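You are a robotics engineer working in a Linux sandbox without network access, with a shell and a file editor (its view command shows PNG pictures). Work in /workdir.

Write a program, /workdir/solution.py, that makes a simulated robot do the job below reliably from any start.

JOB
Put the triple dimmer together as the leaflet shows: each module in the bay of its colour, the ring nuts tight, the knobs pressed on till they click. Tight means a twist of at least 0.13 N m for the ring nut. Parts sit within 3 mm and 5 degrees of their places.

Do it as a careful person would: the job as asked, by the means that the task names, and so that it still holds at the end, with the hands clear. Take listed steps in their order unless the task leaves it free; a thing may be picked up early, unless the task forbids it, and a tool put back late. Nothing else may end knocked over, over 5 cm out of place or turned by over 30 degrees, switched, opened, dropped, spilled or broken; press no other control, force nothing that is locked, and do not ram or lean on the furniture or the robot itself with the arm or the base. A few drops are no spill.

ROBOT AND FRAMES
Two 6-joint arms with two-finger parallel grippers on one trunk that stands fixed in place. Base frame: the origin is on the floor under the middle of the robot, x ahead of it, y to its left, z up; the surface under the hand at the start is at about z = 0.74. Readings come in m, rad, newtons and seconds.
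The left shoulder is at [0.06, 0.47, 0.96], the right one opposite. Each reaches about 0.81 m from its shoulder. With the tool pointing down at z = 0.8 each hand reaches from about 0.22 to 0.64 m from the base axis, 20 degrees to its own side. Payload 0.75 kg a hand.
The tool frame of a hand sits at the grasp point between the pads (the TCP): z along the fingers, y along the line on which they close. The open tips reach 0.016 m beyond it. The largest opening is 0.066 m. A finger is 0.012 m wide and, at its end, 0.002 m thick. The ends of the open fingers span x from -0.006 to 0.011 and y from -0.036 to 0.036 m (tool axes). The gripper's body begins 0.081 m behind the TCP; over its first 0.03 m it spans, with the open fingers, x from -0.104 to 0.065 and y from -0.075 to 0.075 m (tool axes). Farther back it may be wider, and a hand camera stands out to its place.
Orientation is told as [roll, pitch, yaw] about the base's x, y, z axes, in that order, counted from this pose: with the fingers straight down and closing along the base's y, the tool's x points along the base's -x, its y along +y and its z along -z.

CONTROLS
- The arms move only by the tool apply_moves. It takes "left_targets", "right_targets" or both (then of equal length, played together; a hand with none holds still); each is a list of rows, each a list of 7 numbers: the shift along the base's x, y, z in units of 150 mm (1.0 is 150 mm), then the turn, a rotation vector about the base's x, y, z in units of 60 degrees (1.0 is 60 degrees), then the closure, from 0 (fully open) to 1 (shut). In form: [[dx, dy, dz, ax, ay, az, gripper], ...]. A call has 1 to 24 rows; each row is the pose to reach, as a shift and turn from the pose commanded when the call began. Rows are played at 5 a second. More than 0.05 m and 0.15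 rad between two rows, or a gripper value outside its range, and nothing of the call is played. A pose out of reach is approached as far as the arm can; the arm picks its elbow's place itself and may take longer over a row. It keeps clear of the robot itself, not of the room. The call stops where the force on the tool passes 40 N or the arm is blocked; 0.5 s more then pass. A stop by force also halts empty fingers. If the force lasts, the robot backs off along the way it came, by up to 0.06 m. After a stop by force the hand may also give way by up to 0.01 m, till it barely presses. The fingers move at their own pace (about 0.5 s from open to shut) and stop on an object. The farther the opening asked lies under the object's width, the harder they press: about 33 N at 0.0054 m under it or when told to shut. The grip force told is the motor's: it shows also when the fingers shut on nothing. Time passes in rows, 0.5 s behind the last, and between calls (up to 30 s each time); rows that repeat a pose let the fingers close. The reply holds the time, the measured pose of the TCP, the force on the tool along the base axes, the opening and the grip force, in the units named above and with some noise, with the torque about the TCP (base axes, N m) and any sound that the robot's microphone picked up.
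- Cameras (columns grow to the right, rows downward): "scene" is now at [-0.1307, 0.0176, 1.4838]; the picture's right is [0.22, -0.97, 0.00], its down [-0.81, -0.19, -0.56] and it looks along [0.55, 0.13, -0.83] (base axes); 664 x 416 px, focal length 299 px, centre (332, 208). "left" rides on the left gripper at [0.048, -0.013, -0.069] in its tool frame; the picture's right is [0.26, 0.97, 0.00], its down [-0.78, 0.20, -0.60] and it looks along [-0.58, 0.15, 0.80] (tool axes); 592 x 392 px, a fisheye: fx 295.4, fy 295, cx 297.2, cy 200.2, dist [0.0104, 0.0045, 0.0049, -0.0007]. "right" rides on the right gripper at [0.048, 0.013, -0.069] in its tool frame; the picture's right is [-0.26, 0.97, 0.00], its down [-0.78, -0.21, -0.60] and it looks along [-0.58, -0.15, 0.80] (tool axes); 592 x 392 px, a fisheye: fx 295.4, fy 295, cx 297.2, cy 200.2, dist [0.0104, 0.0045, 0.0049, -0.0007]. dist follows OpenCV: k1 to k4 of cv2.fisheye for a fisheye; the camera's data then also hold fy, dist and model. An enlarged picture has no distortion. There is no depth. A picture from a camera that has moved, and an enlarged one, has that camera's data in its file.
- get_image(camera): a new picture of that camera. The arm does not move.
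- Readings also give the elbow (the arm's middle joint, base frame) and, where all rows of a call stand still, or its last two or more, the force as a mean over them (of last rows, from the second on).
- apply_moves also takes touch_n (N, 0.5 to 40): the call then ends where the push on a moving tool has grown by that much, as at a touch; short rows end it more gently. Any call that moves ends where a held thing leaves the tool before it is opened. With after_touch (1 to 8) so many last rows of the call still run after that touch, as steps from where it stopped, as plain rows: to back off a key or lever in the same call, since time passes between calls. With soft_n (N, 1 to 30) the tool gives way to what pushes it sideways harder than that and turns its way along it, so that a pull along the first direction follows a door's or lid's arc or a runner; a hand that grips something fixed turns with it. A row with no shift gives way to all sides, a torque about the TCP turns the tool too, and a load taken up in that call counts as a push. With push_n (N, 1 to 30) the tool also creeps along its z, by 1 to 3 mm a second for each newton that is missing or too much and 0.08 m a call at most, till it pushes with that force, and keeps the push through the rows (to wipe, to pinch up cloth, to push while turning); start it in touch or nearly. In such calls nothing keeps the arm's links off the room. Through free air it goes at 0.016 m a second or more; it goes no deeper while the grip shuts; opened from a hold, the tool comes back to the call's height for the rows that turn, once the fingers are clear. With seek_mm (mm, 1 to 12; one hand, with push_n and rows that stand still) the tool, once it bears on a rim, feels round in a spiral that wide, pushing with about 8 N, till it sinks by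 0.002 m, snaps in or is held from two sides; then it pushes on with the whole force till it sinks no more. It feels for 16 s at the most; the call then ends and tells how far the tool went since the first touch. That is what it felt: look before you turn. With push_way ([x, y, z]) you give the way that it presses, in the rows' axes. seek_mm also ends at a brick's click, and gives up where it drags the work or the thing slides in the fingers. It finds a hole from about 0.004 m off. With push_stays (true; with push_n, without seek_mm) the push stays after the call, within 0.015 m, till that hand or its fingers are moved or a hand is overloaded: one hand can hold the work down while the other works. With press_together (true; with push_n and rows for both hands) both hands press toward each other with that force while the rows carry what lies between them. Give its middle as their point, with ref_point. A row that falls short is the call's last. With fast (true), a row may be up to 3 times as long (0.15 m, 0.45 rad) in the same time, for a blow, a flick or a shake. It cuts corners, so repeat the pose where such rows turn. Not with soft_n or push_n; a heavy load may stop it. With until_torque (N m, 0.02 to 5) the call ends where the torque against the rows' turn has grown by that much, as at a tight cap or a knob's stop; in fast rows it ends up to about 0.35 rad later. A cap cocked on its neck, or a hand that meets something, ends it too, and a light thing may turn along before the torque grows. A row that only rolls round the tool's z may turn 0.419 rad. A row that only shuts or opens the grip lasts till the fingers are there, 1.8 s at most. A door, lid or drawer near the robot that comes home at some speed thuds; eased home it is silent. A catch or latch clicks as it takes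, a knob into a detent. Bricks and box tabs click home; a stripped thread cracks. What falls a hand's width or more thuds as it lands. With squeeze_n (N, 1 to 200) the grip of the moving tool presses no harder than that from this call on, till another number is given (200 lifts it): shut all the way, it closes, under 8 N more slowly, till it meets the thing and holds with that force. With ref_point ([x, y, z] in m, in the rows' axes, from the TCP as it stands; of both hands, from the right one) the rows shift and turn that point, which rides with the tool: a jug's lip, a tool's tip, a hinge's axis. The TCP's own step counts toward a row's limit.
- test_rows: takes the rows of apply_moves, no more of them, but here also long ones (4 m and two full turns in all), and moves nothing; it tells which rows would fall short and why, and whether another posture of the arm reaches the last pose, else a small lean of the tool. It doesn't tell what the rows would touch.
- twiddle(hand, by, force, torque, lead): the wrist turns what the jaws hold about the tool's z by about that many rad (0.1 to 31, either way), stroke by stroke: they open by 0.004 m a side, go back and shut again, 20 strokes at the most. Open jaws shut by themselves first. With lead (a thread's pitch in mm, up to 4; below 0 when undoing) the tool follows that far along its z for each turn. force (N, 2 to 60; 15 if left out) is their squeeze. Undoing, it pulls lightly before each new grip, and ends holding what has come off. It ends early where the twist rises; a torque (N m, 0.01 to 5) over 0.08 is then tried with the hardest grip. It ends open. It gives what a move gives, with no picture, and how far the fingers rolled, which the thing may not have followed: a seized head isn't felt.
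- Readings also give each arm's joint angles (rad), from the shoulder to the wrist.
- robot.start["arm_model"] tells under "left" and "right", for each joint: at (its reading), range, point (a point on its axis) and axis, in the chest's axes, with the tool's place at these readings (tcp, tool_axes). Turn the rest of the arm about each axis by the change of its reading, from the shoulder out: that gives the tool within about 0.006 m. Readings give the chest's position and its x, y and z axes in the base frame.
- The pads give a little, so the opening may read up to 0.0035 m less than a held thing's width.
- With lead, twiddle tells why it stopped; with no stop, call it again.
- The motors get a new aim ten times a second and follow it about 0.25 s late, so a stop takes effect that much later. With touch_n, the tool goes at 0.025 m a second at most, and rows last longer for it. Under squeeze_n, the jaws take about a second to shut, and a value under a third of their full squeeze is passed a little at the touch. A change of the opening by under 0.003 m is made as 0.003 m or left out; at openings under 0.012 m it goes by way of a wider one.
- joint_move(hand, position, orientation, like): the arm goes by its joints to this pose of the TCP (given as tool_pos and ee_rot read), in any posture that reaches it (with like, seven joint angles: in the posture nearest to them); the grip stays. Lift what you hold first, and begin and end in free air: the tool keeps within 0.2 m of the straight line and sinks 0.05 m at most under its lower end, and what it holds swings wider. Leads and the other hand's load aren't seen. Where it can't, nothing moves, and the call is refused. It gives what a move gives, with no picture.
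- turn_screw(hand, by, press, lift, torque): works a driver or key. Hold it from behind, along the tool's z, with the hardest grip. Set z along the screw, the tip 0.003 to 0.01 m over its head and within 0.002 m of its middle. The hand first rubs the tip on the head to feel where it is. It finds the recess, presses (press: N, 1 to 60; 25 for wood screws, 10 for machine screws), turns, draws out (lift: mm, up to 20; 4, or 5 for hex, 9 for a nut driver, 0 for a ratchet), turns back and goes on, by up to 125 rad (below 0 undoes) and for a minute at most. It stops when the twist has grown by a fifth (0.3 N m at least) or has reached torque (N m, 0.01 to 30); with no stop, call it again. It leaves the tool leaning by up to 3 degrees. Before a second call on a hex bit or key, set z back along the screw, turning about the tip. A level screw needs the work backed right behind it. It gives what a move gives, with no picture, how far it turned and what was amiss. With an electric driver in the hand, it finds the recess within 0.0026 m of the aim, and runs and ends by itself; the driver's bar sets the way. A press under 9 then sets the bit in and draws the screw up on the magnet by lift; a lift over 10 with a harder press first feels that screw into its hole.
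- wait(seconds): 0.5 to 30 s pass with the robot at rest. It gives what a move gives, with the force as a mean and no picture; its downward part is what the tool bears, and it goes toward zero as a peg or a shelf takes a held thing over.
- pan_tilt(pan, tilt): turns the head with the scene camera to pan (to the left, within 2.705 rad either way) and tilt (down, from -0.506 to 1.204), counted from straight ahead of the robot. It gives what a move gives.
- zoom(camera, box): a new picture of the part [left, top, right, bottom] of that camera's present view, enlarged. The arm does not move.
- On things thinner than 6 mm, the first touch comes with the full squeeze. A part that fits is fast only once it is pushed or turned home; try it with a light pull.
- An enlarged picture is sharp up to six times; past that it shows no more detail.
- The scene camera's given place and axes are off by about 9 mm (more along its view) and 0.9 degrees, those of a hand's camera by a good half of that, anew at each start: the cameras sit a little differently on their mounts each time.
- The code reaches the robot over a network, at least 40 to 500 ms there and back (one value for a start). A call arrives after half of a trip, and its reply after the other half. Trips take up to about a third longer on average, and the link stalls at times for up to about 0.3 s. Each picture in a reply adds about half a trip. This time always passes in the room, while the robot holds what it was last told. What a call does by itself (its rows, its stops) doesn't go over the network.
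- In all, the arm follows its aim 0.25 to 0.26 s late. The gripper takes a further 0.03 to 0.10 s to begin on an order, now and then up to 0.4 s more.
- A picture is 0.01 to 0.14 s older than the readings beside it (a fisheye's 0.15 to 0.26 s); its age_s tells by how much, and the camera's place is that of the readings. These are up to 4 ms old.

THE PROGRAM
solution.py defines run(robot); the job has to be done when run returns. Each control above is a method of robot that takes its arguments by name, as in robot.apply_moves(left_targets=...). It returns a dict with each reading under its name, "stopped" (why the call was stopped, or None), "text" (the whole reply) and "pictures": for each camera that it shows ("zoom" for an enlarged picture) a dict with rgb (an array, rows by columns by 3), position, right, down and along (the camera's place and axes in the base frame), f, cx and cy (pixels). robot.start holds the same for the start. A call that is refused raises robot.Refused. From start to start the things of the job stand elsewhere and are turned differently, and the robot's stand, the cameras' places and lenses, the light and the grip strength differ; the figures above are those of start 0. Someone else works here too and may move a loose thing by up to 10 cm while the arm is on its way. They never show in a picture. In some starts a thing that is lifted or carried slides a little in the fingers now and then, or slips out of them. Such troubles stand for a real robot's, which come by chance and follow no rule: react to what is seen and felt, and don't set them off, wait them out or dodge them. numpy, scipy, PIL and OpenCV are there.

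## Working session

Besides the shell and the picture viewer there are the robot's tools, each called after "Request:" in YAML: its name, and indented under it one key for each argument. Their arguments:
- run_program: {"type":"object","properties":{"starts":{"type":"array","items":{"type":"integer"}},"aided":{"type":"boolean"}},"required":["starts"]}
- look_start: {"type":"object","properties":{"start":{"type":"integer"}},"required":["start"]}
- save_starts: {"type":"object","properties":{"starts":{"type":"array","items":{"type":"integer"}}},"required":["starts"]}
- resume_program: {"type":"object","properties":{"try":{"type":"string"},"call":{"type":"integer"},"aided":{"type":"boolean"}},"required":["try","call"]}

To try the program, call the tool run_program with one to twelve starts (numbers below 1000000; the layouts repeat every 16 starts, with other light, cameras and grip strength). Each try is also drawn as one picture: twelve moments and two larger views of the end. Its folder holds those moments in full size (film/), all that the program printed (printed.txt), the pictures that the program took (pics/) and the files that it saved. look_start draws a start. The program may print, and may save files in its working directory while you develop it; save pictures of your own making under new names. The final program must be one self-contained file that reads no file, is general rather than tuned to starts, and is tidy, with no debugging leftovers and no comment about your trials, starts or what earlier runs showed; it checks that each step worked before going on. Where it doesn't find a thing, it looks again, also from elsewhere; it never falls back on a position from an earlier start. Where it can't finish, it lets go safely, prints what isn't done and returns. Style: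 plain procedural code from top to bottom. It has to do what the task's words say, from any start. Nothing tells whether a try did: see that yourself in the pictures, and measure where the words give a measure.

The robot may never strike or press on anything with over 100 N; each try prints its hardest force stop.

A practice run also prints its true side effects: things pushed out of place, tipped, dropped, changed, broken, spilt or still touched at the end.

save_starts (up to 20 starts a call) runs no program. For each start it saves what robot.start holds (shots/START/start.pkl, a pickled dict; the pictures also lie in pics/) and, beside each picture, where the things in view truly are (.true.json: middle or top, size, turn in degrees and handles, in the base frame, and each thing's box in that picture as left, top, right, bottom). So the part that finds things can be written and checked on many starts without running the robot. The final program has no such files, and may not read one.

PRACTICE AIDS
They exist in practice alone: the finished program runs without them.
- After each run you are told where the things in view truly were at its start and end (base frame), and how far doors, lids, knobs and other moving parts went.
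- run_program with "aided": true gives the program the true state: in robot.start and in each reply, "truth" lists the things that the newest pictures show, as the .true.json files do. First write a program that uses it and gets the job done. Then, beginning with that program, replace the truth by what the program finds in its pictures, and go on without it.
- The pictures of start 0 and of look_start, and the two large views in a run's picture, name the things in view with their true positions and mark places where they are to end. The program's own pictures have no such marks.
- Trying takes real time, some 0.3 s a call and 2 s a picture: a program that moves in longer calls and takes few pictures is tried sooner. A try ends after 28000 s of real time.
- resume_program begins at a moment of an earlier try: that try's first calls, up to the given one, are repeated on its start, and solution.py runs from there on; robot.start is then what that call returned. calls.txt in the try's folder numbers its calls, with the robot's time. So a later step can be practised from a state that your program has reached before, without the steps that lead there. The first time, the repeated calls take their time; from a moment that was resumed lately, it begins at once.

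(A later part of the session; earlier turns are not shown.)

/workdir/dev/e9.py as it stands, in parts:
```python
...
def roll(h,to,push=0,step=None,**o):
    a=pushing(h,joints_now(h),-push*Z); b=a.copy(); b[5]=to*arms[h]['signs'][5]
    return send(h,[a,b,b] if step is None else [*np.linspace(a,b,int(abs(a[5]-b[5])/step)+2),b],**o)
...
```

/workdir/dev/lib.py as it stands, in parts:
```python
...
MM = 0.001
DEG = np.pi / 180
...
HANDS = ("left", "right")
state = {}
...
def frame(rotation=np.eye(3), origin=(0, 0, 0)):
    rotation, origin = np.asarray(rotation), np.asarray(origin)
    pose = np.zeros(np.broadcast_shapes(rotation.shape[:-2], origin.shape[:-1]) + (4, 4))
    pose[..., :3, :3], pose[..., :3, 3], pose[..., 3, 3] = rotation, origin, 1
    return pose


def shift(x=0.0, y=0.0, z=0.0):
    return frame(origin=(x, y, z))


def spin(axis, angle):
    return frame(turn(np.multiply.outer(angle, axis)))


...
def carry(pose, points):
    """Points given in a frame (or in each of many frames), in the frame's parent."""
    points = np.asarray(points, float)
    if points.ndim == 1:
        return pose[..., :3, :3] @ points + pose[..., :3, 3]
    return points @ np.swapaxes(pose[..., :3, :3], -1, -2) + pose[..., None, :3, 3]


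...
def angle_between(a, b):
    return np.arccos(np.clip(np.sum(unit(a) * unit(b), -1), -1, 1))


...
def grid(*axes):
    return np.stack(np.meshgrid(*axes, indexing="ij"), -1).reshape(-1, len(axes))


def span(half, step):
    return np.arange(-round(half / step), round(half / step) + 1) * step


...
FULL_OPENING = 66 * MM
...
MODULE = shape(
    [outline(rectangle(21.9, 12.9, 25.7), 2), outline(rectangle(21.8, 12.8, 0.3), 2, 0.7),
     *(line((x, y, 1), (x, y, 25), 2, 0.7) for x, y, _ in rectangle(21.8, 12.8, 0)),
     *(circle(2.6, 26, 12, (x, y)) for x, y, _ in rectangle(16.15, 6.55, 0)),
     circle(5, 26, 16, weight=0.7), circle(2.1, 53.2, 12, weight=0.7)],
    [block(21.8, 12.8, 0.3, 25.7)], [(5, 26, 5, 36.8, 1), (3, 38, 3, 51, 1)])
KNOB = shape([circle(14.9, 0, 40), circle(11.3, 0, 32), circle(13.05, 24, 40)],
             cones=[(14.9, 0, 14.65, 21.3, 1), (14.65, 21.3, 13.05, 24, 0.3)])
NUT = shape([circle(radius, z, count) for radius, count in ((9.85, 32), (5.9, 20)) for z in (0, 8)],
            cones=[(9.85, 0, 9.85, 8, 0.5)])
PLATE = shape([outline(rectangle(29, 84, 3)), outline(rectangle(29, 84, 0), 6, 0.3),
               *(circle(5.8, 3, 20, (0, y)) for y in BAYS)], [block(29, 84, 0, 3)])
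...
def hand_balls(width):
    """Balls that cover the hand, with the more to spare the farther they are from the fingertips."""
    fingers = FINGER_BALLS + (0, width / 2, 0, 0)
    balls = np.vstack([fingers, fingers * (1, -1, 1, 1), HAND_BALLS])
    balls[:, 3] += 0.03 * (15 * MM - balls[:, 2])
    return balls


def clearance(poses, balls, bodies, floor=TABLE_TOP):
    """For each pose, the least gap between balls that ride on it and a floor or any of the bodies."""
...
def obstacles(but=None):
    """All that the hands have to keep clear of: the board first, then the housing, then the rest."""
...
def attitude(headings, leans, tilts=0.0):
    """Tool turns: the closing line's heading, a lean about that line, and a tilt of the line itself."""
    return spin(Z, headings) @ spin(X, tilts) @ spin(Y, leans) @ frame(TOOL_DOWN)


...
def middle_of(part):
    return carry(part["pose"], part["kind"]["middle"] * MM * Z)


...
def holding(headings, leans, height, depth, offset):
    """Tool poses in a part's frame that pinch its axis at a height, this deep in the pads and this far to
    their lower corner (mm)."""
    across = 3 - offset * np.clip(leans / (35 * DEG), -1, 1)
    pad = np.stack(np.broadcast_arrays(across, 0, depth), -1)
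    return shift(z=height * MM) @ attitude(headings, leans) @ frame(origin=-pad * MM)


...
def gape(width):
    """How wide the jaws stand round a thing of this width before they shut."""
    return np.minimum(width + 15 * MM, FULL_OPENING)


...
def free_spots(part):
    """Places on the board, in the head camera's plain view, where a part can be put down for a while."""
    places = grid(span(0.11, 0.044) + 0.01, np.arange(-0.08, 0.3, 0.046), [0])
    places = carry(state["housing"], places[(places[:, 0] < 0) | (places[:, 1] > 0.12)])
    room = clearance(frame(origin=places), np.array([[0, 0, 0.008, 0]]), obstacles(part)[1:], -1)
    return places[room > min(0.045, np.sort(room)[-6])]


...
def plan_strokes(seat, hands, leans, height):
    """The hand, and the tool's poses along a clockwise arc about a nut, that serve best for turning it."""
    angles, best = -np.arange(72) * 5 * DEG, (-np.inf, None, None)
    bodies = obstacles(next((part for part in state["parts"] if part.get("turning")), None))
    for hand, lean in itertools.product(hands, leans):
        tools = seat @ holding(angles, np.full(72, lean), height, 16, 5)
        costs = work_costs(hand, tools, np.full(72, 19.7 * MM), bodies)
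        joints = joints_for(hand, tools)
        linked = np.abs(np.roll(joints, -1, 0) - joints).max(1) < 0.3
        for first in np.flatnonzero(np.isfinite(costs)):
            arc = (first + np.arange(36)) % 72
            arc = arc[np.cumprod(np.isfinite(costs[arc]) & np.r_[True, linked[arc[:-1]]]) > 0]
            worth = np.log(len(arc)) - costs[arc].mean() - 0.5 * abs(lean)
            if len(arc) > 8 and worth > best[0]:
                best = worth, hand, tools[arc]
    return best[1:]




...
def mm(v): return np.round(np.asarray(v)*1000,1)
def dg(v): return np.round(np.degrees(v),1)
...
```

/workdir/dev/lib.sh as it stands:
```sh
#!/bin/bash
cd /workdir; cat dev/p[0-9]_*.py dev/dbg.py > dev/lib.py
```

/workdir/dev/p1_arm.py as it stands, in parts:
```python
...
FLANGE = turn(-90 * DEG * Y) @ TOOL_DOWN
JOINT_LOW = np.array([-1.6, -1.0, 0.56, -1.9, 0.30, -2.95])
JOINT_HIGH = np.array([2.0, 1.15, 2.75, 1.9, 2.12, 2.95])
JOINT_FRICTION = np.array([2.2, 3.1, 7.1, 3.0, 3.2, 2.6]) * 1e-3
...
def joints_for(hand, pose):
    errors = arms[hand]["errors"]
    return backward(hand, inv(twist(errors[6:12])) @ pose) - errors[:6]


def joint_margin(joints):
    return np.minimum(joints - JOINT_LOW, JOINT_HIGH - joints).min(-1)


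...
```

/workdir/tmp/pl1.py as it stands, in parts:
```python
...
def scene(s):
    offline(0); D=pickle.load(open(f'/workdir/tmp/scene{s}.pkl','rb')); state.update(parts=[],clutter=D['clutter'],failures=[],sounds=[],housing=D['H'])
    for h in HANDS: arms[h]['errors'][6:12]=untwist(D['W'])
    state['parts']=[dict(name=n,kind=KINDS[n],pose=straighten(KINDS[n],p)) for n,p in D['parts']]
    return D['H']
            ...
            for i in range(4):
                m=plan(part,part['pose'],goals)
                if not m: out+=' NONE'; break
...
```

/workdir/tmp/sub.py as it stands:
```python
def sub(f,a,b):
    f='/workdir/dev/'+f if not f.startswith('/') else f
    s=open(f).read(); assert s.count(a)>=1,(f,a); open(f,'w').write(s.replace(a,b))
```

```bash
cd /workdir; python3 - <<'EOF'
import sys; sys.path.insert(0,'/workdir/tmp')
from sub import sub
sub('p1_arm.py','0.56, -1.9, 0.30,','0.56, -1.9, 0.15,')
sub('p1_arm.py','[2.0, 1.15, 2.75, 1.9, 2.12, 2.95]','[2.0, 1.22, 2.75, 1.9, 2.19, 2.99]')
sub('p1_arm.py','-2.95])','-2.99])')
EOF
dev/lib.sh; python3 - <<'EOF'
import sys; sys.path.insert(0,'/workdir/tmp')
from pl1 import *
H=scene(3)
for g in(-55,-50,-45,-40,40,45,50,55):
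    T=shift(.4,.2,.752)@holding(0.,g*DEG,13,11,0); b=hand_balls(.059)
    c=carry(T,b[:,:3])[:,2]-b[:,3]-.752; print(g,mm(c.min()),c.argmin(),mm(b[c.argmin()]),mm(c[30:].min()))
EOF
```

```text
-55 0.8 50 [ 50.  -10.  -80.   25.8] 0.8
-50 6.1 1 [ 7.3 30.5 15.   1. ] 9.6
-45 6.1 1 [ 7.3 30.5 15.   1. ] 18.3
-40 6.2 1 [ 7.3 30.5 15.   1. ] 26.6
40 6.6 0 [-0.6 30.5 15.   1. ] 23.0
45 6.6 0 [-0.6 30.5 15.   1. ] 8.2
50 -6.8 48 [-100.   -14.  -128.    30.3] -6.8
55 -21.9 48 [-100.   -14.  -128.    30.3] -21.9
```

```bash
cd /workdir; cat > dev/p7_plan.py <<'EOF'
# ---------------------------------------------------------------- planning how to hold and move a part

ALL_ROUND = span(np.pi, 15 * DEG)[1:]
HOLD = np.dtype([("tool", float, (4, 4)), ("heading", float), ("lean", float), ("width", float)])


def holds_for(headings, leans, width, height, depth, offset):
    """Ways to hold a part: the tool's pose in the part's frame for each heading and lean (degrees). The jaws pinch
    its axis at a height, at a depth of the tool and, when they lean, offset to their lower corner (mm)."""
    headings, leans = grid(headings, np.unique(np.r_[leans, np.negative(leans)]) * DEG).T
    pad = np.stack(np.broadcast_arrays(3 - offset * np.clip(leans / (35 * DEG), -1, 1), 0, depth), -1)
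    holds = np.zeros(len(leans), HOLD)
    holds["tool"] = shift(z=height * MM) @ attitude(headings, leans) @ frame(origin=-pad * MM)
    holds["heading"], holds["lean"], holds["width"] = headings, leans, width * MM
    return holds


ENDWISE, SIDEWISE = (-np.pi / 2, np.pi / 2), (0, np.pi)
MODULE["holds"] = np.r_[holds_for(ALL_ROUND, range(0, 56, 5), 10, 34.5, 11, 0),
                        holds_for(ENDWISE, range(0, 181, 5), 44, 13, 11, 0),
                        holds_for(SIDEWISE, range(0, 181, 5), 26, 13, 11, 0)]
KNOB["holds"] = holds_for(ALL_ROUND, range(0, 181, 5), 30, 12.5, 11, 0)
NUT["holds"] = np.r_[holds_for(ALL_ROUND, range(0, 56, 5), 19.7, 2, 16, 5),
                     holds_for(ALL_ROUND, range(60, 91, 5), 19.7, 4, 13, 0)]
PLATE["holds"] = holds_for(ENDWISE, range(0, 51, 5), 58, 1.5, 13, 2)


def gape(width):
    """How wide the jaws stand round a thing of this width before they shut."""
    return min(width + 15 * MM, FULL_OPENING)


def hold_costs(hand, part, poses, holds, costs=0.0):
    """Adds what it costs to come straight down onto the part in each pose and hold; infinite where the arm can't."""
    tools = poses @ holds["tool"]
    lean, slant = angle_between(tools[..., :3, 2], -Z), tools[..., 2, 1]
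    costs = np.where((lean < 56 * DEG) & (np.abs(slant) < 0.52), costs + lean**2 + 6 * slant**2, np.inf)
    chosen = np.isfinite(costs)
    if not chosen.any():
        return costs
    tools, widths, more = tools[chosen], np.broadcast_to(holds["width"], costs.shape)[chosen], costs[chosen]
    joints = joints_for(hand, tools)
    margin = np.minimum(joint_margin(joints), joint_margin(joints_for(hand, shift(z=0.05) @ tools)))
    more += np.where(margin > 0.03, 0.05 / (margin.clip(0) + 0.02) + 0.02 * np.abs(joints[:, 5]), np.inf)
    for failed in state["failures"]:
        more += 1.5 * (norm((inv(failed) @ tools - np.eye(4)) * (1, 1, 1, 15), axis=(1, 2)) < 0.6)
    more[np.argsort(more)[1500:]] = np.inf
    board, *others = obstacles(part)
    for width in np.unique(widths):
        some, balls = np.isfinite(more) & (widths == width), hand_balls(gape(width))
        room = np.min([clearance(tools[some], balls[balls[:, 2] < -0.03], [board]),
                       *(clearance(shift(z=up) @ tools[some], balls, others, 0) for up in (0, 0.025))], 0)
        free = np.minimum(room, clearance(tools[some], balls, [board])) > 0.3 * MM
        more[some] += np.where(free, 0.004 / (room.clip(0) + 0.003), np.inf)
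    costs[chosen] = more
    return costs


def cheapest_move(part, pose, tip, steepest, count, places_for):
    """The hand, hold and place that best take a part from a pose to where its axis is tipped by so much.
    places_for gives the places that go with some holds, and what it costs to go on from each."""
    holds, best = part["kind"]["holds"], {"cost": np.inf}
    leans = np.abs((holds["lean"] + tip + np.pi) % (2 * np.pi) - np.pi)
    usable = (leans < steepest) & ((tip == 0) | (holds["width"] > 15 * MM))
    holds, leans = holds[usable], leans[usable]
    for hand in HANDS:
        picks = hold_costs(hand, part, pose, holds)
        chosen = np.argsort(picks + leans**2)[:min(count, np.isfinite(picks).sum())]
        if len(chosen):
            places, onward = places_for(hand, holds[chosen])
            way = norm(places[..., :3, 3] - pose[:3, 3], axis=-1)
            costs = hold_costs(hand, part, places, holds[chosen], picks[chosen] + onward + 0.5 * way)
            row, column = np.unravel_index(costs.argmin(), costs.shape)
            if costs.min() < best["cost"]:
                place = np.broadcast_to(places, (*costs.shape, 4, 4))[row, column]
                best = {"cost": costs.min(), "hand": hand, "hold": holds[chosen[column]], "place": place}
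    return best


def free_spots(part):
    """Places on the board, in the head camera's plain view, where a part can be put down for a while."""
    places = grid(np.arange(-0.1, 0.11, 0.05), np.arange(-0.08, 0.29, 0.06), [0])
    places = carry(state["housing"], places[(places[:, 0] < 0) | (places[:, 1] > 0.12)])
    room = clearance(frame(origin=places), np.array([[0, 0, 0.008, 0]]), obstacles(part)[1:], 0)
    return places[room > min(0.05, np.sort(room)[-7])]


def resting_places(kind, holds, tip, spots):
    """For each spot and heading, the poses in which a part in these holds rests upright (tip 0) or lying."""
    half = kind["bodies"][0][0]
    lying = half[0] if kind["round"] else np.where(holds["width"] > 30 * MM, half[1], half[0])
    rises = frame(origin=np.outer(np.broadcast_to(lying if tip else half[-1], len(holds)), Z) * MM)
    ways = rises @ spin(Y, tip) @ spin(Z, -holds["heading"]) @ shift(z=-kind["middle"] * MM)
    return (frame(origin=spots)[:, None] @ spin(Z, ALL_ROUND)).reshape(-1, 1, 4, 4) @ ways


def plan(part, goals):
    """The next move of a part: to one of its goals, else to stand on the board, else to lie there the handier."""
    kind, pose = part["kind"], part["pose"]

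    def final_move(start):
        steepest = (51 if kind is PLATE else 36) * DEG
        return cheapest_move(part, start, 0.0, steepest, 400, lambda *_: (goals[:, None], 0.0))

    def standing(_, holds):
        return resting_places(kind, holds, 0.0, spots), np.repeat(onward, len(ALL_ROUND))[:, None]

    def lying(hand, holds):
        places = resting_places(kind, holds, tip, spots)
        halfway = kind["holds"][np.isclose(np.abs(kind["holds"]["lean"]), 45 * DEG) & (kind["holds"]["width"] > 15 * MM)]
        return places, hold_costs(hand, part, places[:, :, None], halfway).min(2)

    move = dict(final_move(pose), final=True)
    if move["cost"] > 3.2 and kind is not PLATE:
        spots = free_spots(part)
        onward = [final_move(shift(*spot))["cost"] for spot in spots]
        staged = cheapest_move(part, pose, 0.0, 56 * DEG, 16, standing)
        move = dict(staged, final=False) if staged["cost"] < move["cost"] else move
        for tip in (-90 * DEG, 90 * DEG) if move["cost"] > 5.5 else ():
            staged = cheapest_move(part, pose, tip, 56 * DEG, 3, lying)
            staged["cost"] += min(onward) + 1.5
            move = dict(staged, final=False) if staged["cost"] < move["cost"] else move
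    return move if move["cost"] < np.inf else None


def plan_strokes(nut, seat, hands, leans, height):
    """The hand, and the tool's poses along a clockwise arc about a nut, that serve best for turning it."""
    poses, best = seat @ spin(Z, -np.arange(72) * 5 * DEG), (-np.inf, None, None)
    for hand, hold in itertools.product(hands, holds_for([0], leans, 19.7, height, 16, 5)):
        costs, tools = hold_costs(hand, nut, poses, hold), poses @ hold["tool"]
        joints = joints_for(hand, tools)
        linked = np.abs(np.roll(joints, -1, 0) - joints).max(1) < 0.3
        for first in np.flatnonzero(np.isfinite(costs)):
            arc = (first + np.arange(36)) % 72
            arc = arc[np.cumprod(np.isfinite(costs[arc]) & np.r_[True, linked[arc[:-1]]]) > 0]
            worth = np.log(len(arc)) - costs[arc].mean() - abs(hold["lean"])
            if len(arc) > 8 and worth > best[0]:
                best = worth, hand, tools[arc]
    return best[1:]


EOF
sed -i "s/m=plan(part,part\['pose'\],goals)/m=plan(part,goals)/" tmp/pl1.py
dev/lib.sh; python3 tmp/pl1.py 0 1 2 3 4 5 > tmp/o1.txt & python3 tmp/pl1.py 6 8 9 10 11 12 > tmp/o2.txt; wait; cat tmp/o1.txt tmp/o2.txt | sed 's/array//g; s/  */ /g'
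```

```text
--- 0
 green [ 69. 339. 9.] 17.9 | l w10 21>30 c2.3 0.2s
 blue [-169. 218. 1.] 88.8 | l w44 6>5 c3.9 @[-100. 220.] | l w44 45>45 c2.9 @[-100. 160.] | l w10 5>5 c1.1 6.3s
 knob [192. 250. 3.] 91.1 | l w30 14>15 c3.9 @[ 50. 280.] | l w30 55>35 c2.8 12.9s
--- 1
 blue [176. 258. 7.] 23.1 | l w10 2>25 c1.6 0.0s
--- 2
 nut [ 63. -42. 4.] 0.0 NONE 5.3s
 nut [-102. 332. -3.] 89.9 | l w19 0>0 c3.8 @[-100. 280.] | l w19 40>50 c2.9 @[-100. 40.] | l w19 5>5 c0.9 22.4s
 knob [ 20. 349. 2.] 91.1 | l w30 4>5 c3.6 @[-50. 280.] | l w30 55>35 c2.8 16.0s
--- 3
 green [ 81. 349. 1.] 91.9 | l w44 3>5 c3.9 @[ 0. 280.] | l w10 45>45 c3.0 @[-100. -20.] | r w10 0>0 c1.0 7.0s
 nut [148. 43. 4.] 0.0 | l w19 35>35 c2.1 0.0s
 knob [-120. 384. -0.] 180.0 | l w30 35>55 c5.4 @[-50. 280.] | l w30 55>35 c2.8 12.5s
--- 4
 nut [-121. 329. -2.] 41.6 | l w19 7>35 c1.4 0.1s
--- 5
 knob [-166. 148. 1.] 91.5 | l w30 4>5 c3.6 @[-100. 160.] | l w30 55>35 c2.7 11.1s
--- 6
 green [ 53. 355. 2.] 89.9 | l w44 5>5 c4.4 @[-100. 280.] | l w10 45>45 c3.3 @[-100. -20.] | r w10 20>20 c1.6 4.2s
 red [146. 44. 13.] 0.0 | l w10 50>50 c4.1 @[-100. 40.] | l w10 20>20 c1.6 1.7s
 shield [ -35. -225. 10.] 0.0 | r w58 40>40 c2.6 0.0s
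 face plate [ 65. -225. 10.] 0.0 | r w58 40>40 c2.6 0.0s
 knob [-167. 216. 2.] 91.7 | l w30 49>45 c3.8 @[-100. 160.] | l w30 25>25 c1.2 5.8s
--- 8
 green [ 42. 306. 13.] 0.0 | l w10 10>10 c2.0 @[-100. 40.] | r w10 15>15 c1.3 1.4s
 red [-83. 261. 13.] 0.0 | l w10 30>30 c2.1 0.2s
 knob [-97. 169. 12.] 0.0 | l w30 5>5 c1.6 @[-100. 40.] | r w30 15>15 c1.0 4.3s
--- 9
 green [ 21. 355. 1.] 89.8 | l w44 6>5 c4.1 @[-100. 100.] | r w44 45>45 c3.0 @[-100. -80.] | r w10 0>0 c1.0 5.5s
 nut [-136. 330. -3.] 42.7 | l w19 8>35 c1.5 0.1s
 knob [61. 41. 12.] 0.0 | l w30 15>15 c2.3 @[-100. -20.] | r w30 5>5 c0.7 7.8s
--- 10
 nut [ 57. 327. -2.] 51.0 | l w19 16>35 c1.6 0.1s
 knob [180. 62. 2.] 91.2 NONE 6.7s
--- 11
 green [119. 336. 8.] 23.7 | l w10 10>30 c2.1 0.1s
 blue [ 70. 356. 1.] 88.0 | l w44 2>0 c4.0 @[ 0. 280.] | l w10 40>50 c3.0 @[ 0. 280.] | l w10 5>5 c1.1 5.6s
--- 12
 green [-182. 307. 0.] 91.1 | l w10 36>55 c3.3 @[-100. 40.] | r w10 0>0 c1.0 3.0s
 blue [-179. 238. 0.] 88.7 | l w44 6>5 c4.1 @[-100. 220.] | l w44 45>45 c3.1 @[-100. 280.] | l w10 5>5 c1.1 7.5s
 nut [151. 329. -2.] 41.9 | l w19 17>25 c1.3 0.2s
```

```bash
cd /workdir; cat > tmp/pl3.py <<'EOF'
import sys; sys.path.insert(0,'/workdir/tmp')
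from pl1 import *
def best(s,name,at,late,gap,holds,n=3,others=True):
    H=scene(s); part=min([p for p in state['parts'] if p['name']==name],key=lambda p:norm(carry(inv(H),middle_of(p))[:2]-np.array(at)*MM))
    if late:
        seats={'green':(-50,3),'red':(0,3),'blue':(50,3),'shield':(0,29),'face plate':(0,32)}
        for p in state['parts']:
            if p['name'] in seats: y,z=seats[p['name']]; p['seat']=shift(0,y*MM,z*MM); p['pose']=H@p['seat']
    if not others: state['parts']=[p for p in state['parts'] if p is part or 'seat' in p]
    tools=part['pose']@holds['tool']; B=obstacles(part); print('==',s,name,late,gap)
    for h in HANDS:
        J=joints_for(h,tools); m=joint_margin(J); lean=angle_between(tools[:,:3,2],-Z); sl=tools[:,2,1]
        ok=np.flatnonzero((m>.03)&(lean<58*DEG)&(abs(sl)<.6)); balls=hand_balls(holds['width'][0]+gap*MM)
        if not len(ok): continue
        c=np.minimum(clearance(tools[ok],balls,B[1:],0),clearance(tools[ok],balls,B[:1])*5)
        for k in np.argsort(-c)[:n]: i=ok[k]; print('  ',h,'g',dg(holds['lean'][i]),'hd',dg(holds['heading'][i]),'lean',dg(lean[i]),'sl %.2f m %.2f'%(sl[i],m[i]),'cl',mm(c[k]))
fine=span(np.pi,5*DEG)[1:]
for late in(0,1):
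    for gap in(15,8): best(2,'nut',(63,-42),late,gap,holds_for(fine,np.arange(0,56,2.5),19.7,2,16,5),2)
best(10,'knob',(180,62),1,15,KNOB['holds'],4,False)
EOF
python3 tmp/pl3.py
```

```text
== 2 nut 0 15
   left g -37.5 hd -15.0 lean 37.5 sl 0.00 m 0.05 cl -4.3
   left g -35.0 hd -20.0 lean 35.0 sl 0.00 m 0.06 cl -4.5
   right g -27.5 hd 5.0 lean 27.5 sl 0.00 m 0.07 cl 4.8
   right g -30.0 hd 0.0 lean 30.0 sl 0.00 m 0.06 cl 4.4
== 2 nut 0 8
   left g -35.0 hd -20.0 lean 35.0 sl 0.00 m 0.06 cl -3.4
   left g -32.5 hd -25.0 lean 32.5 sl 0.00 m 0.05 cl -3.4
   right g -27.5 hd 5.0 lean 27.5 sl 0.00 m 0.07 cl 5.1
   right g -25.0 hd 10.0 lean 25.0 sl 0.00 m 0.07 cl 4.4
== 2 nut 1 15
   left g 35.0 hd 165.0 lean 35.0 sl 0.00 m 0.04 cl -8.2
   left g -37.5 hd -15.0 lean 37.5 sl 0.00 m 0.05 cl -8.3
   right g 22.5 hd -170.0 lean 22.5 sl 0.00 m 0.05 cl -1.9
   right g -20.0 hd 25.0 lean 20.0 sl 0.00 m 0.03 cl -2.0
== 2 nut 1 8
   left g -35.0 hd -70.0 lean 35.0 sl 0.00 m 0.06 cl -6.0
   left g -32.5 hd -65.0 lean 32.5 sl 0.00 m 0.05 cl -6.4
   right g -20.0 hd 30.0 lean 20.0 sl 0.00 m 0.05 cl -0.6
   right g -22.5 hd 30.0 lean 22.5 sl 0.00 m 0.10 cl -1.5
== 10 knob 1 15
   left g -125.0 hd -15.0 lean 36.6 sl -0.26 m 0.03 cl 7.7
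   left g -130.0 hd -15.0 lean 41.1 sl -0.26 m 0.07 cl 6.5
   left g -135.0 hd -15.0 lean 45.8 sl -0.26 m 0.08 cl -2.5
   left g 125.0 hd 165.0 lean 36.6 sl 0.26 m 0.05 cl -10.9
```

```bash
cd /workdir; ls dev tmp | head -120; wc -l dev/p*.py; cat dev/build.sh dev/lib.sh; cat dev/p0_*.py dev/p1_*.py
```

```text
dev:
__pycache__
build.sh
dbg.py
e1.py
e2.py
e3.py
e4.py
e5.py
e6.py
e7.py
e8.py
e9.py
kin.py
lib.py
lib.sh
p0_head.py
p1_arm.py
p2_shapes.py
p3_see.py
p4_room.py
p5_setup.py
p6_find.py
p7_plan.py
rb.py
vis0.py
x_common.py

tmp:
a.png
cal1.pkl
cal1.py
cal2.py
cal3.py
cal4.py
cmp.py
fing.py
geo1.py
grid.py
id1.py
id2.py
id3.py
m.png
mk.py
mock.py
mont.py
o1.txt
o2.txt
pl1.py
pl2.py
pl3.py
plot.py
reach.py
scene0.pkl
scene1.pkl
scene10.pkl
scene11.pkl
scene12.pkl
scene2.pkl
scene3.pkl
scene4.pkl
scene5.pkl
scene6.pkl
scene8.pkl
scene9.pkl
shapefit.py
sheet.py
sheet0.png
sheet1.png
sheet2.png
sheet3.png
sub.py
t1.pkl
t1.py
t2.py
t3.py
t4.py
t5.py
t6.py
truth.txt
v1.py
v2.py
v3.py
v4.py
v5.py
v6.py
v7.py
v8.py
   80 dev/p0_head.py
  237 dev/p1_arm.py
  104 dev/p2_shapes.py
  237 dev/p3_see.py
  128 dev/p4_room.py
   99 dev/p5_setup.py
  232 dev/p6_find.py
  141 dev/p7_plan.py
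 1258 total
#!/bin/bash
cd /workdir
if [ -z "$1" ]; then cat dev/p[0-9]_*.py > solution.py
else cat dev/p[0-9]_*.py dev/dbg.py "$1" > solution.py; fi
python3 -m py_compile solution.py && wc -l solution.py
#!/bin/bash
cd /workdir; cat dev/p[0-9]_*.py dev/dbg.py > dev/lib.py
"""Assembles the triple dimmer: modules, shield, face plate, ring nuts, knobs."""
import itertools

import cv2
import numpy as np
from numpy.linalg import inv, norm
from scipy.optimize import least_squares
from scipy.spatial import ConvexHull
from scipy.spatial.transform import Rotation

MM = 0.001
DEG = np.pi / 180
X, Y, Z = np.eye(3)
HANDS = ("left", "right")

state = {}
arms = {}


# ---------------------------------------------------------------- geometry

def turn(vector):
    return Rotation.from_rotvec(np.reshape(vector, (-1, 3))).as_matrix().reshape(*np.shape(vector), 3)


def turn_vector(matrix):
    return Rotation.from_matrix(matrix).as_rotvec()


def frame(rotation=np.eye(3), origin=(0, 0, 0)):
    rotation, origin = np.asarray(rotation), np.asarray(origin)
    pose = np.zeros(np.broadcast_shapes(rotation.shape[:-2], origin.shape[:-1]) + (4, 4))
    pose[..., :3, :3], pose[..., :3, 3], pose[..., 3, 3] = rotation, origin, 1
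    return pose


def shift(x=0.0, y=0.0, z=0.0):
    return frame(origin=(x, y, z))


def spin(axis, angle):
    return frame(turn(np.multiply.outer(angle, axis)))


def twist(six):
    return frame(turn(six[3:]), six[:3])


def untwist(pose):
    return np.r_[pose[:3, 3], turn_vector(pose[:3, :3])]


def carry(pose, points):
    """Points given in a frame (or in each of many frames), in the frame's parent."""
    points = np.asarray(points, float)
    if points.ndim == 1:
        return pose[..., :3, :3] @ points + pose[..., :3, 3]
    return points @ np.swapaxes(pose[..., :3, :3], -1, -2) + pose[..., None, :3, 3]


def unit(vector):
    return vector / (norm(vector, axis=-1, keepdims=True) + 1e-12)


def angle_between(a, b):
    return np.arccos(np.clip(np.sum(unit(a) * unit(b), -1), -1, 1))


def heading(vector):
    return np.arctan2(vector[..., 1], vector[..., 0])


def grid(*axes):
    return np.stack(np.meshgrid(*axes, indexing="ij"), -1).reshape(-1, len(axes))


def span(half, step):
    return np.arange(-round(half / step), round(half / step) + 1) * step


# ---------------------------------------------------------------- arms

TOOL_DOWN = np.diag([-1.0, 1.0, -1.0])
FLANGE = turn(-90 * DEG * Y) @ TOOL_DOWN
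JOINT_LOW = np.array([-1.6, -1.0, 0.56, -1.9, 0.15, -2.99])
JOINT_HIGH = np.array([2.0, 1.22, 2.75, 1.9, 2.19, 2.99])
JOINT_FRICTION = np.array([2.2, 3.1, 7.1, 3.0, 3.2, 2.6]) * 1e-3
JOINT_FRICTION_PER_SAG = np.array([0, 0.59, 0, 0, 0, 0])
JOINT_SOFTNESS = np.array([3.0, 1.0, 1.0, 5.3, 2.5, 5.0])
JOINT_STIFFNESS = 240.0
FULL_OPENING = 66 * MM


def command(name, **arguments):
    reply = getattr(state["robot"], name)(**arguments)
    if "left_tool_pos" in reply:
        state["reading"] = reply
        state["sounds"] += [text for text in reply["text"].splitlines() if text.startswith("heard")]
    return reply


def read_pose(hand):
    reading = state["reading"]
    rotation = Rotation.from_euler("xyz", reading[hand + "_ee_rot"]).as_matrix() @ TOOL_DOWN
    return frame(rotation, reading[hand + "_tool_pos"])


def camera_pose(picture):
    axes = np.array([picture["right"], picture["down"], picture["along"]]).T
    return frame(Rotation.from_matrix(axes).as_matrix(), picture["position"])


def set_up_arm(hand, start):
    model = start["arm_model"][hand]
    points = np.array(model["point"]) + start["chest position"]
    upper = points[3] - points[1]
    arms[hand] = {
        "side": 1 if hand == "left" else -1,
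        "signs": np.array([1, 0, 0, 1, 0, 1]) * (np.sign(model["axis"][0][2]) - 1) + 1,
        "shoulder": points[1],
        "lengths": (norm(upper), norm(points[5] - points[3]),
                    norm(np.subtract(model["tcp"], model["point"][5]))),
        "crank": angle_between(upper, Z) - model["at"][1],
        "mount": inv(read_pose(hand)) @ camera_pose(start["pictures"][hand]),
        "errors": np.zeros(18),
        "closure": 0.0,
        "held": None,
        "unsure": False,
    }
    arms[hand]["aim"] = joints_now(hand) + lead(hand, joints_now(hand), 0)


def forward(hand, joints):
    """Tool pose for joint angles, as the robot reckons it."""
    arm = arms[hand]
    upper, fore, tool_length = arm["lengths"]
    q = np.moveaxis(joints * arm["signs"], -1, 0)
    elbow = spin(Z, q[0]) @ spin(Y, q[1] + arm["crank"]) @ shift(z=upper)
    wrist = elbow @ spin(Y, q[2] - 90 * DEG - arm["crank"]) @ shift(x=fore)
    tip = wrist @ spin(X, q[3]) @ spin(Y, q[4]) @ spin(X, q[5]) @ frame(FLANGE, tool_length * X)
    return frame(origin=arm["shoulder"]) @ tip


def backward(hand, pose):
    """Joint angles (elbow up) for a tool pose, as the robot reckons it."""
    arm = arms[hand]
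    upper, fore, tool_length = arm["lengths"]
    wrist = pose[..., :3, 3] - tool_length * pose[..., :3, 2] - arm["shoulder"]
    reach = norm(wrist, axis=-1)
    lift = np.arccos(np.clip((upper**2 + reach**2 - fore**2) / (2 * upper * reach), -1, 1))
    bend = np.arccos(np.clip((reach**2 - upper**2 - fore**2) / (2 * upper * fore), -1, 1))
    q0, q1 = heading(wrist), angle_between(wrist, Z) - lift - arm["crank"]
    q2 = bend + arm["crank"]
    forearm = (spin(Z, q0) @ spin(Y, q1 + q2 - 90 * DEG))[..., :3, :3]
    rest = np.swapaxes(forearm, -1, -2) @ pose[..., :3, :3] @ FLANGE.T
    q3 = np.arctan2(rest[..., 1, 0], -rest[..., 2, 0])
    q4 = np.arccos(np.clip(rest[..., 0, 0], -1, 1))
    q5 = np.arctan2(rest[..., 0, 1], rest[..., 0, 2])
    return np.stack([q0, q1, q2, q3, q4, q5], -1) * arm["signs"]


def true_pose(hand, joints, errors=None):
    """Tool pose corrected for the joints' offsets and for the place of the arm's foot."""
    errors = arms[hand]["errors"] if errors is None else errors
    return twist(errors[6:12]) @ forward(hand, joints + errors[:6])


def eye_mount(hand, errors=None):
    errors = arms[hand]["errors"] if errors is None else errors
    return arms[hand]["mount"] @ twist(errors[12:])


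def joints_for(hand, pose):
    errors = arms[hand]["errors"]
    return backward(hand, inv(twist(errors[6:12])) @ pose) - errors[:6]


def joint_margin(joints):
    return np.minimum(joints - JOINT_LOW, JOINT_HIGH - joints).min(-1)


def joints_now(hand):
    return backward(hand, read_pose(hand))


def tool_now(hand):
    return true_pose(hand, joints_now(hand))


def opening(hand):
    return state["reading"][hand + "_grip_width"]


def slopes(function, joints):
    """Change of a function of the joint angles with each joint."""
    joints = joints[..., None, :]
    return (function(joints + 1e-6 * np.eye(6)) - function(joints)) / 1e-6


def lead(hand, joints, ways):
    """How far the aim must lie beyond the joints to carry the arm's weight and move them these ways."""
    upper, _, tool_length = arms[hand]["lengths"]

    def energy(q):
        tool = forward(hand, q)
        elbow = upper * np.cos(q[..., 1] + arms[hand]["crank"])
        wrist = tool[..., 2, 3] - tool_length * tool[..., 2, 2]
        return 0.0193 * elbow + 0.0296 * wrist + 0.00165 * tool[..., 2, 2]

    sag = JOINT_SOFTNESS * slopes(energy, joints)
    return sag + ways * (JOINT_FRICTION + JOINT_FRICTION_PER_SAG * np.abs(sag))


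def pushing(hand, joints, force):
    """The aim with which the arm, standing at these joint angles, pushes with a force."""
    pose = true_pose(hand, joints)
    ahead = joints_for(hand, shift(*unit(force) * MM) @ pose) - joints_for(hand, pose)
    torques = slopes(lambda q: true_pose(hand, q)[..., :3, 3] @ force, joints)
    return joints + lead(hand, joints, np.clip(ahead / 3e-4, -1, 1)) + JOINT_SOFTNESS * torques / JOINT_STIFFNESS


def subdivide(hand, path, stride, swing):
    """Joint waypoints after the first, so close that the tool shifts and turns no more than given."""
    poses = forward(hand, path)
    turns = turn_vector(poses[1:, :3, :3] @ np.swapaxes(poses[:-1, :3, :3], 1, 2))
    sizes = np.maximum(norm(np.diff(poses[:, :3, 3], axis=0), axis=1) / stride, norm(turns, axis=1) / swing)
    steps = np.abs(np.diff(path, axis=0))
    sizes = np.where(steps[:, :5].max(1) < 1e-9, steps[:, 5] / 0.41, sizes)
    return np.vstack([np.linspace(a, b, int(size) + 2)[1:] for a, b, size in zip(path, path[1:], sizes)])


def send(hand, aims, **options):
    """Plays joint aims as rows, and keeps track of the aim that the robot is left with."""
    arm = arms[hand]
    aims = subdivide(hand, np.vstack([arm["aim"], aims]), 0.047, 0.143)
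    for batch in np.array_split(aims, (len(aims) + 23) // 24):
        origin, poses = forward(hand, arm["aim"]), forward(hand, batch)
        rows = np.c_[(poses[:, :3, 3] - origin[:3, 3]) / 0.15,
                     turn_vector(poses[:, :3, :3] @ origin[:3, :3].T) / (60 * DEG),
                     np.full(len(batch), arm["closure"])]
        reply = command("apply_moves", **{hand + "_targets": rows.tolist()}, **options)
        if reply["stopped"]:
            arm.update(aim=joints_now(hand) + lead(hand, joints_now(hand), 0), unsure=True)
            break
        arm["aim"] = batch[-1]
    return reply


def follow(hand, path, stride=0.035, swing=0.11, free=True, **options):
    """Runs along joint waypoints. A move through free air also shows where the aim really lies."""
    start = joints_now(hand)
    path = np.vstack([start, path])
    distinct = np.abs(np.diff(path, axis=0)).max(1) > 1e-5
    path = subdivide(hand, path[np.r_[True, distinct[:-1], distinct[-1] or not distinct.any()]], stride, swing)
    ways = np.clip(np.diff(np.vstack([start, path]), axis=0) / 3e-4, -1, 1)
    aims = path + lead(hand, path, ways)
    settling = 3 if np.abs(path[-1] - np.vstack([start, path])[-2]).max() > 0.025 else 1
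    reply = send(hand, [*aims, *[aims[-1]] * settling], **options)
    if free:
        joints, aim = joints_now(hand), arms[hand]["aim"]
        sliding = (np.abs(ways[-1]) == 1) & (np.abs(joints - start) > 0.003)
        low, high = (joints + lead(hand, joints, np.where(sliding, ways[-1], way)) for way in (-1, 1))
        miss = np.clip(aim, low, high) - aim
        arms[hand]["aim"] = aim + miss - 0.5 * np.clip(miss, -0.005, 0.005)
    return reply


def anchor(hand):
    """Sets the aim anew by the joints, where it is no longer known. The hand must be in free air."""
    joints = joints_now(hand)
    aim = joints + lead(hand, joints, 0)
    pose = forward(hand, aim)
    like = np.array(state["reading"][hand + "_joint angles"])
    command("joint_move", hand=hand, position=pose[:3, 3].tolist(), like=like.tolist(),
            orientation=Rotation.from_matrix(pose[:3, :3] @ TOOL_DOWN).as_euler("xyz").tolist())
    arms[hand].update(aim=aim, unsure=False)


def between(start, goal, count):
    """Poses along the straight way from start to goal, both included."""
    share = np.linspace(0, 1, count)[:, None]
    rotation = turn(share * turn_vector(goal[:3, :3] @ start[:3, :3].T)) @ start[:3, :3]
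    return frame(rotation, start[:3, 3] + share * (goal[:3, 3] - start[:3, 3]))


def glide(hand, goal, stride=0.012, **options):
    """Moves the tool straight to a pose."""
    start = tool_now(hand)
    count = 2 + int(norm(goal[:3, 3] - start[:3, 3]) / stride)
    return follow(hand, joints_for(hand, between(start, goal, count)[1:]), stride * 1.2, **options)


def set_jaws(hand, width, **options):
    """Opens or shuts the jaws while the arm pushes no way."""
    arms[hand]["closure"] = float(np.clip(1 - width / FULL_OPENING, 0, 1))
    return send(hand, [pushing(hand, joints_now(hand), 0 * Z)] * 3, **options)


def rise(hand, height):
    """Lifts the tool straight up out of a touch."""
    glide(hand, shift(z=height) @ tool_now(hand), free=False)
    if arms[hand]["unsure"]:
        anchor(hand)


def come_down(hand, goal, heights, **options):
    """Lowers the tool onto a pose by way of some heights (mm), till it is held up; gives its miss."""
    for height in heights:
        target = shift(z=height * MM) @ goal
        reply = glide(hand, target, stride=0.006, **options)
        log("    down", height, mm(tool_now(hand)[:3, 3] - target[:3, 3]), reply["stopped"] or "") #DBG
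        if reply["stopped"] or tool_now(hand)[2, 3] - target[2, 3] > 4.5 * MM:
            break
    return tool_now(hand)[:3, 3] - goal[:3, 3] - heights[-1] * MM * Z
```

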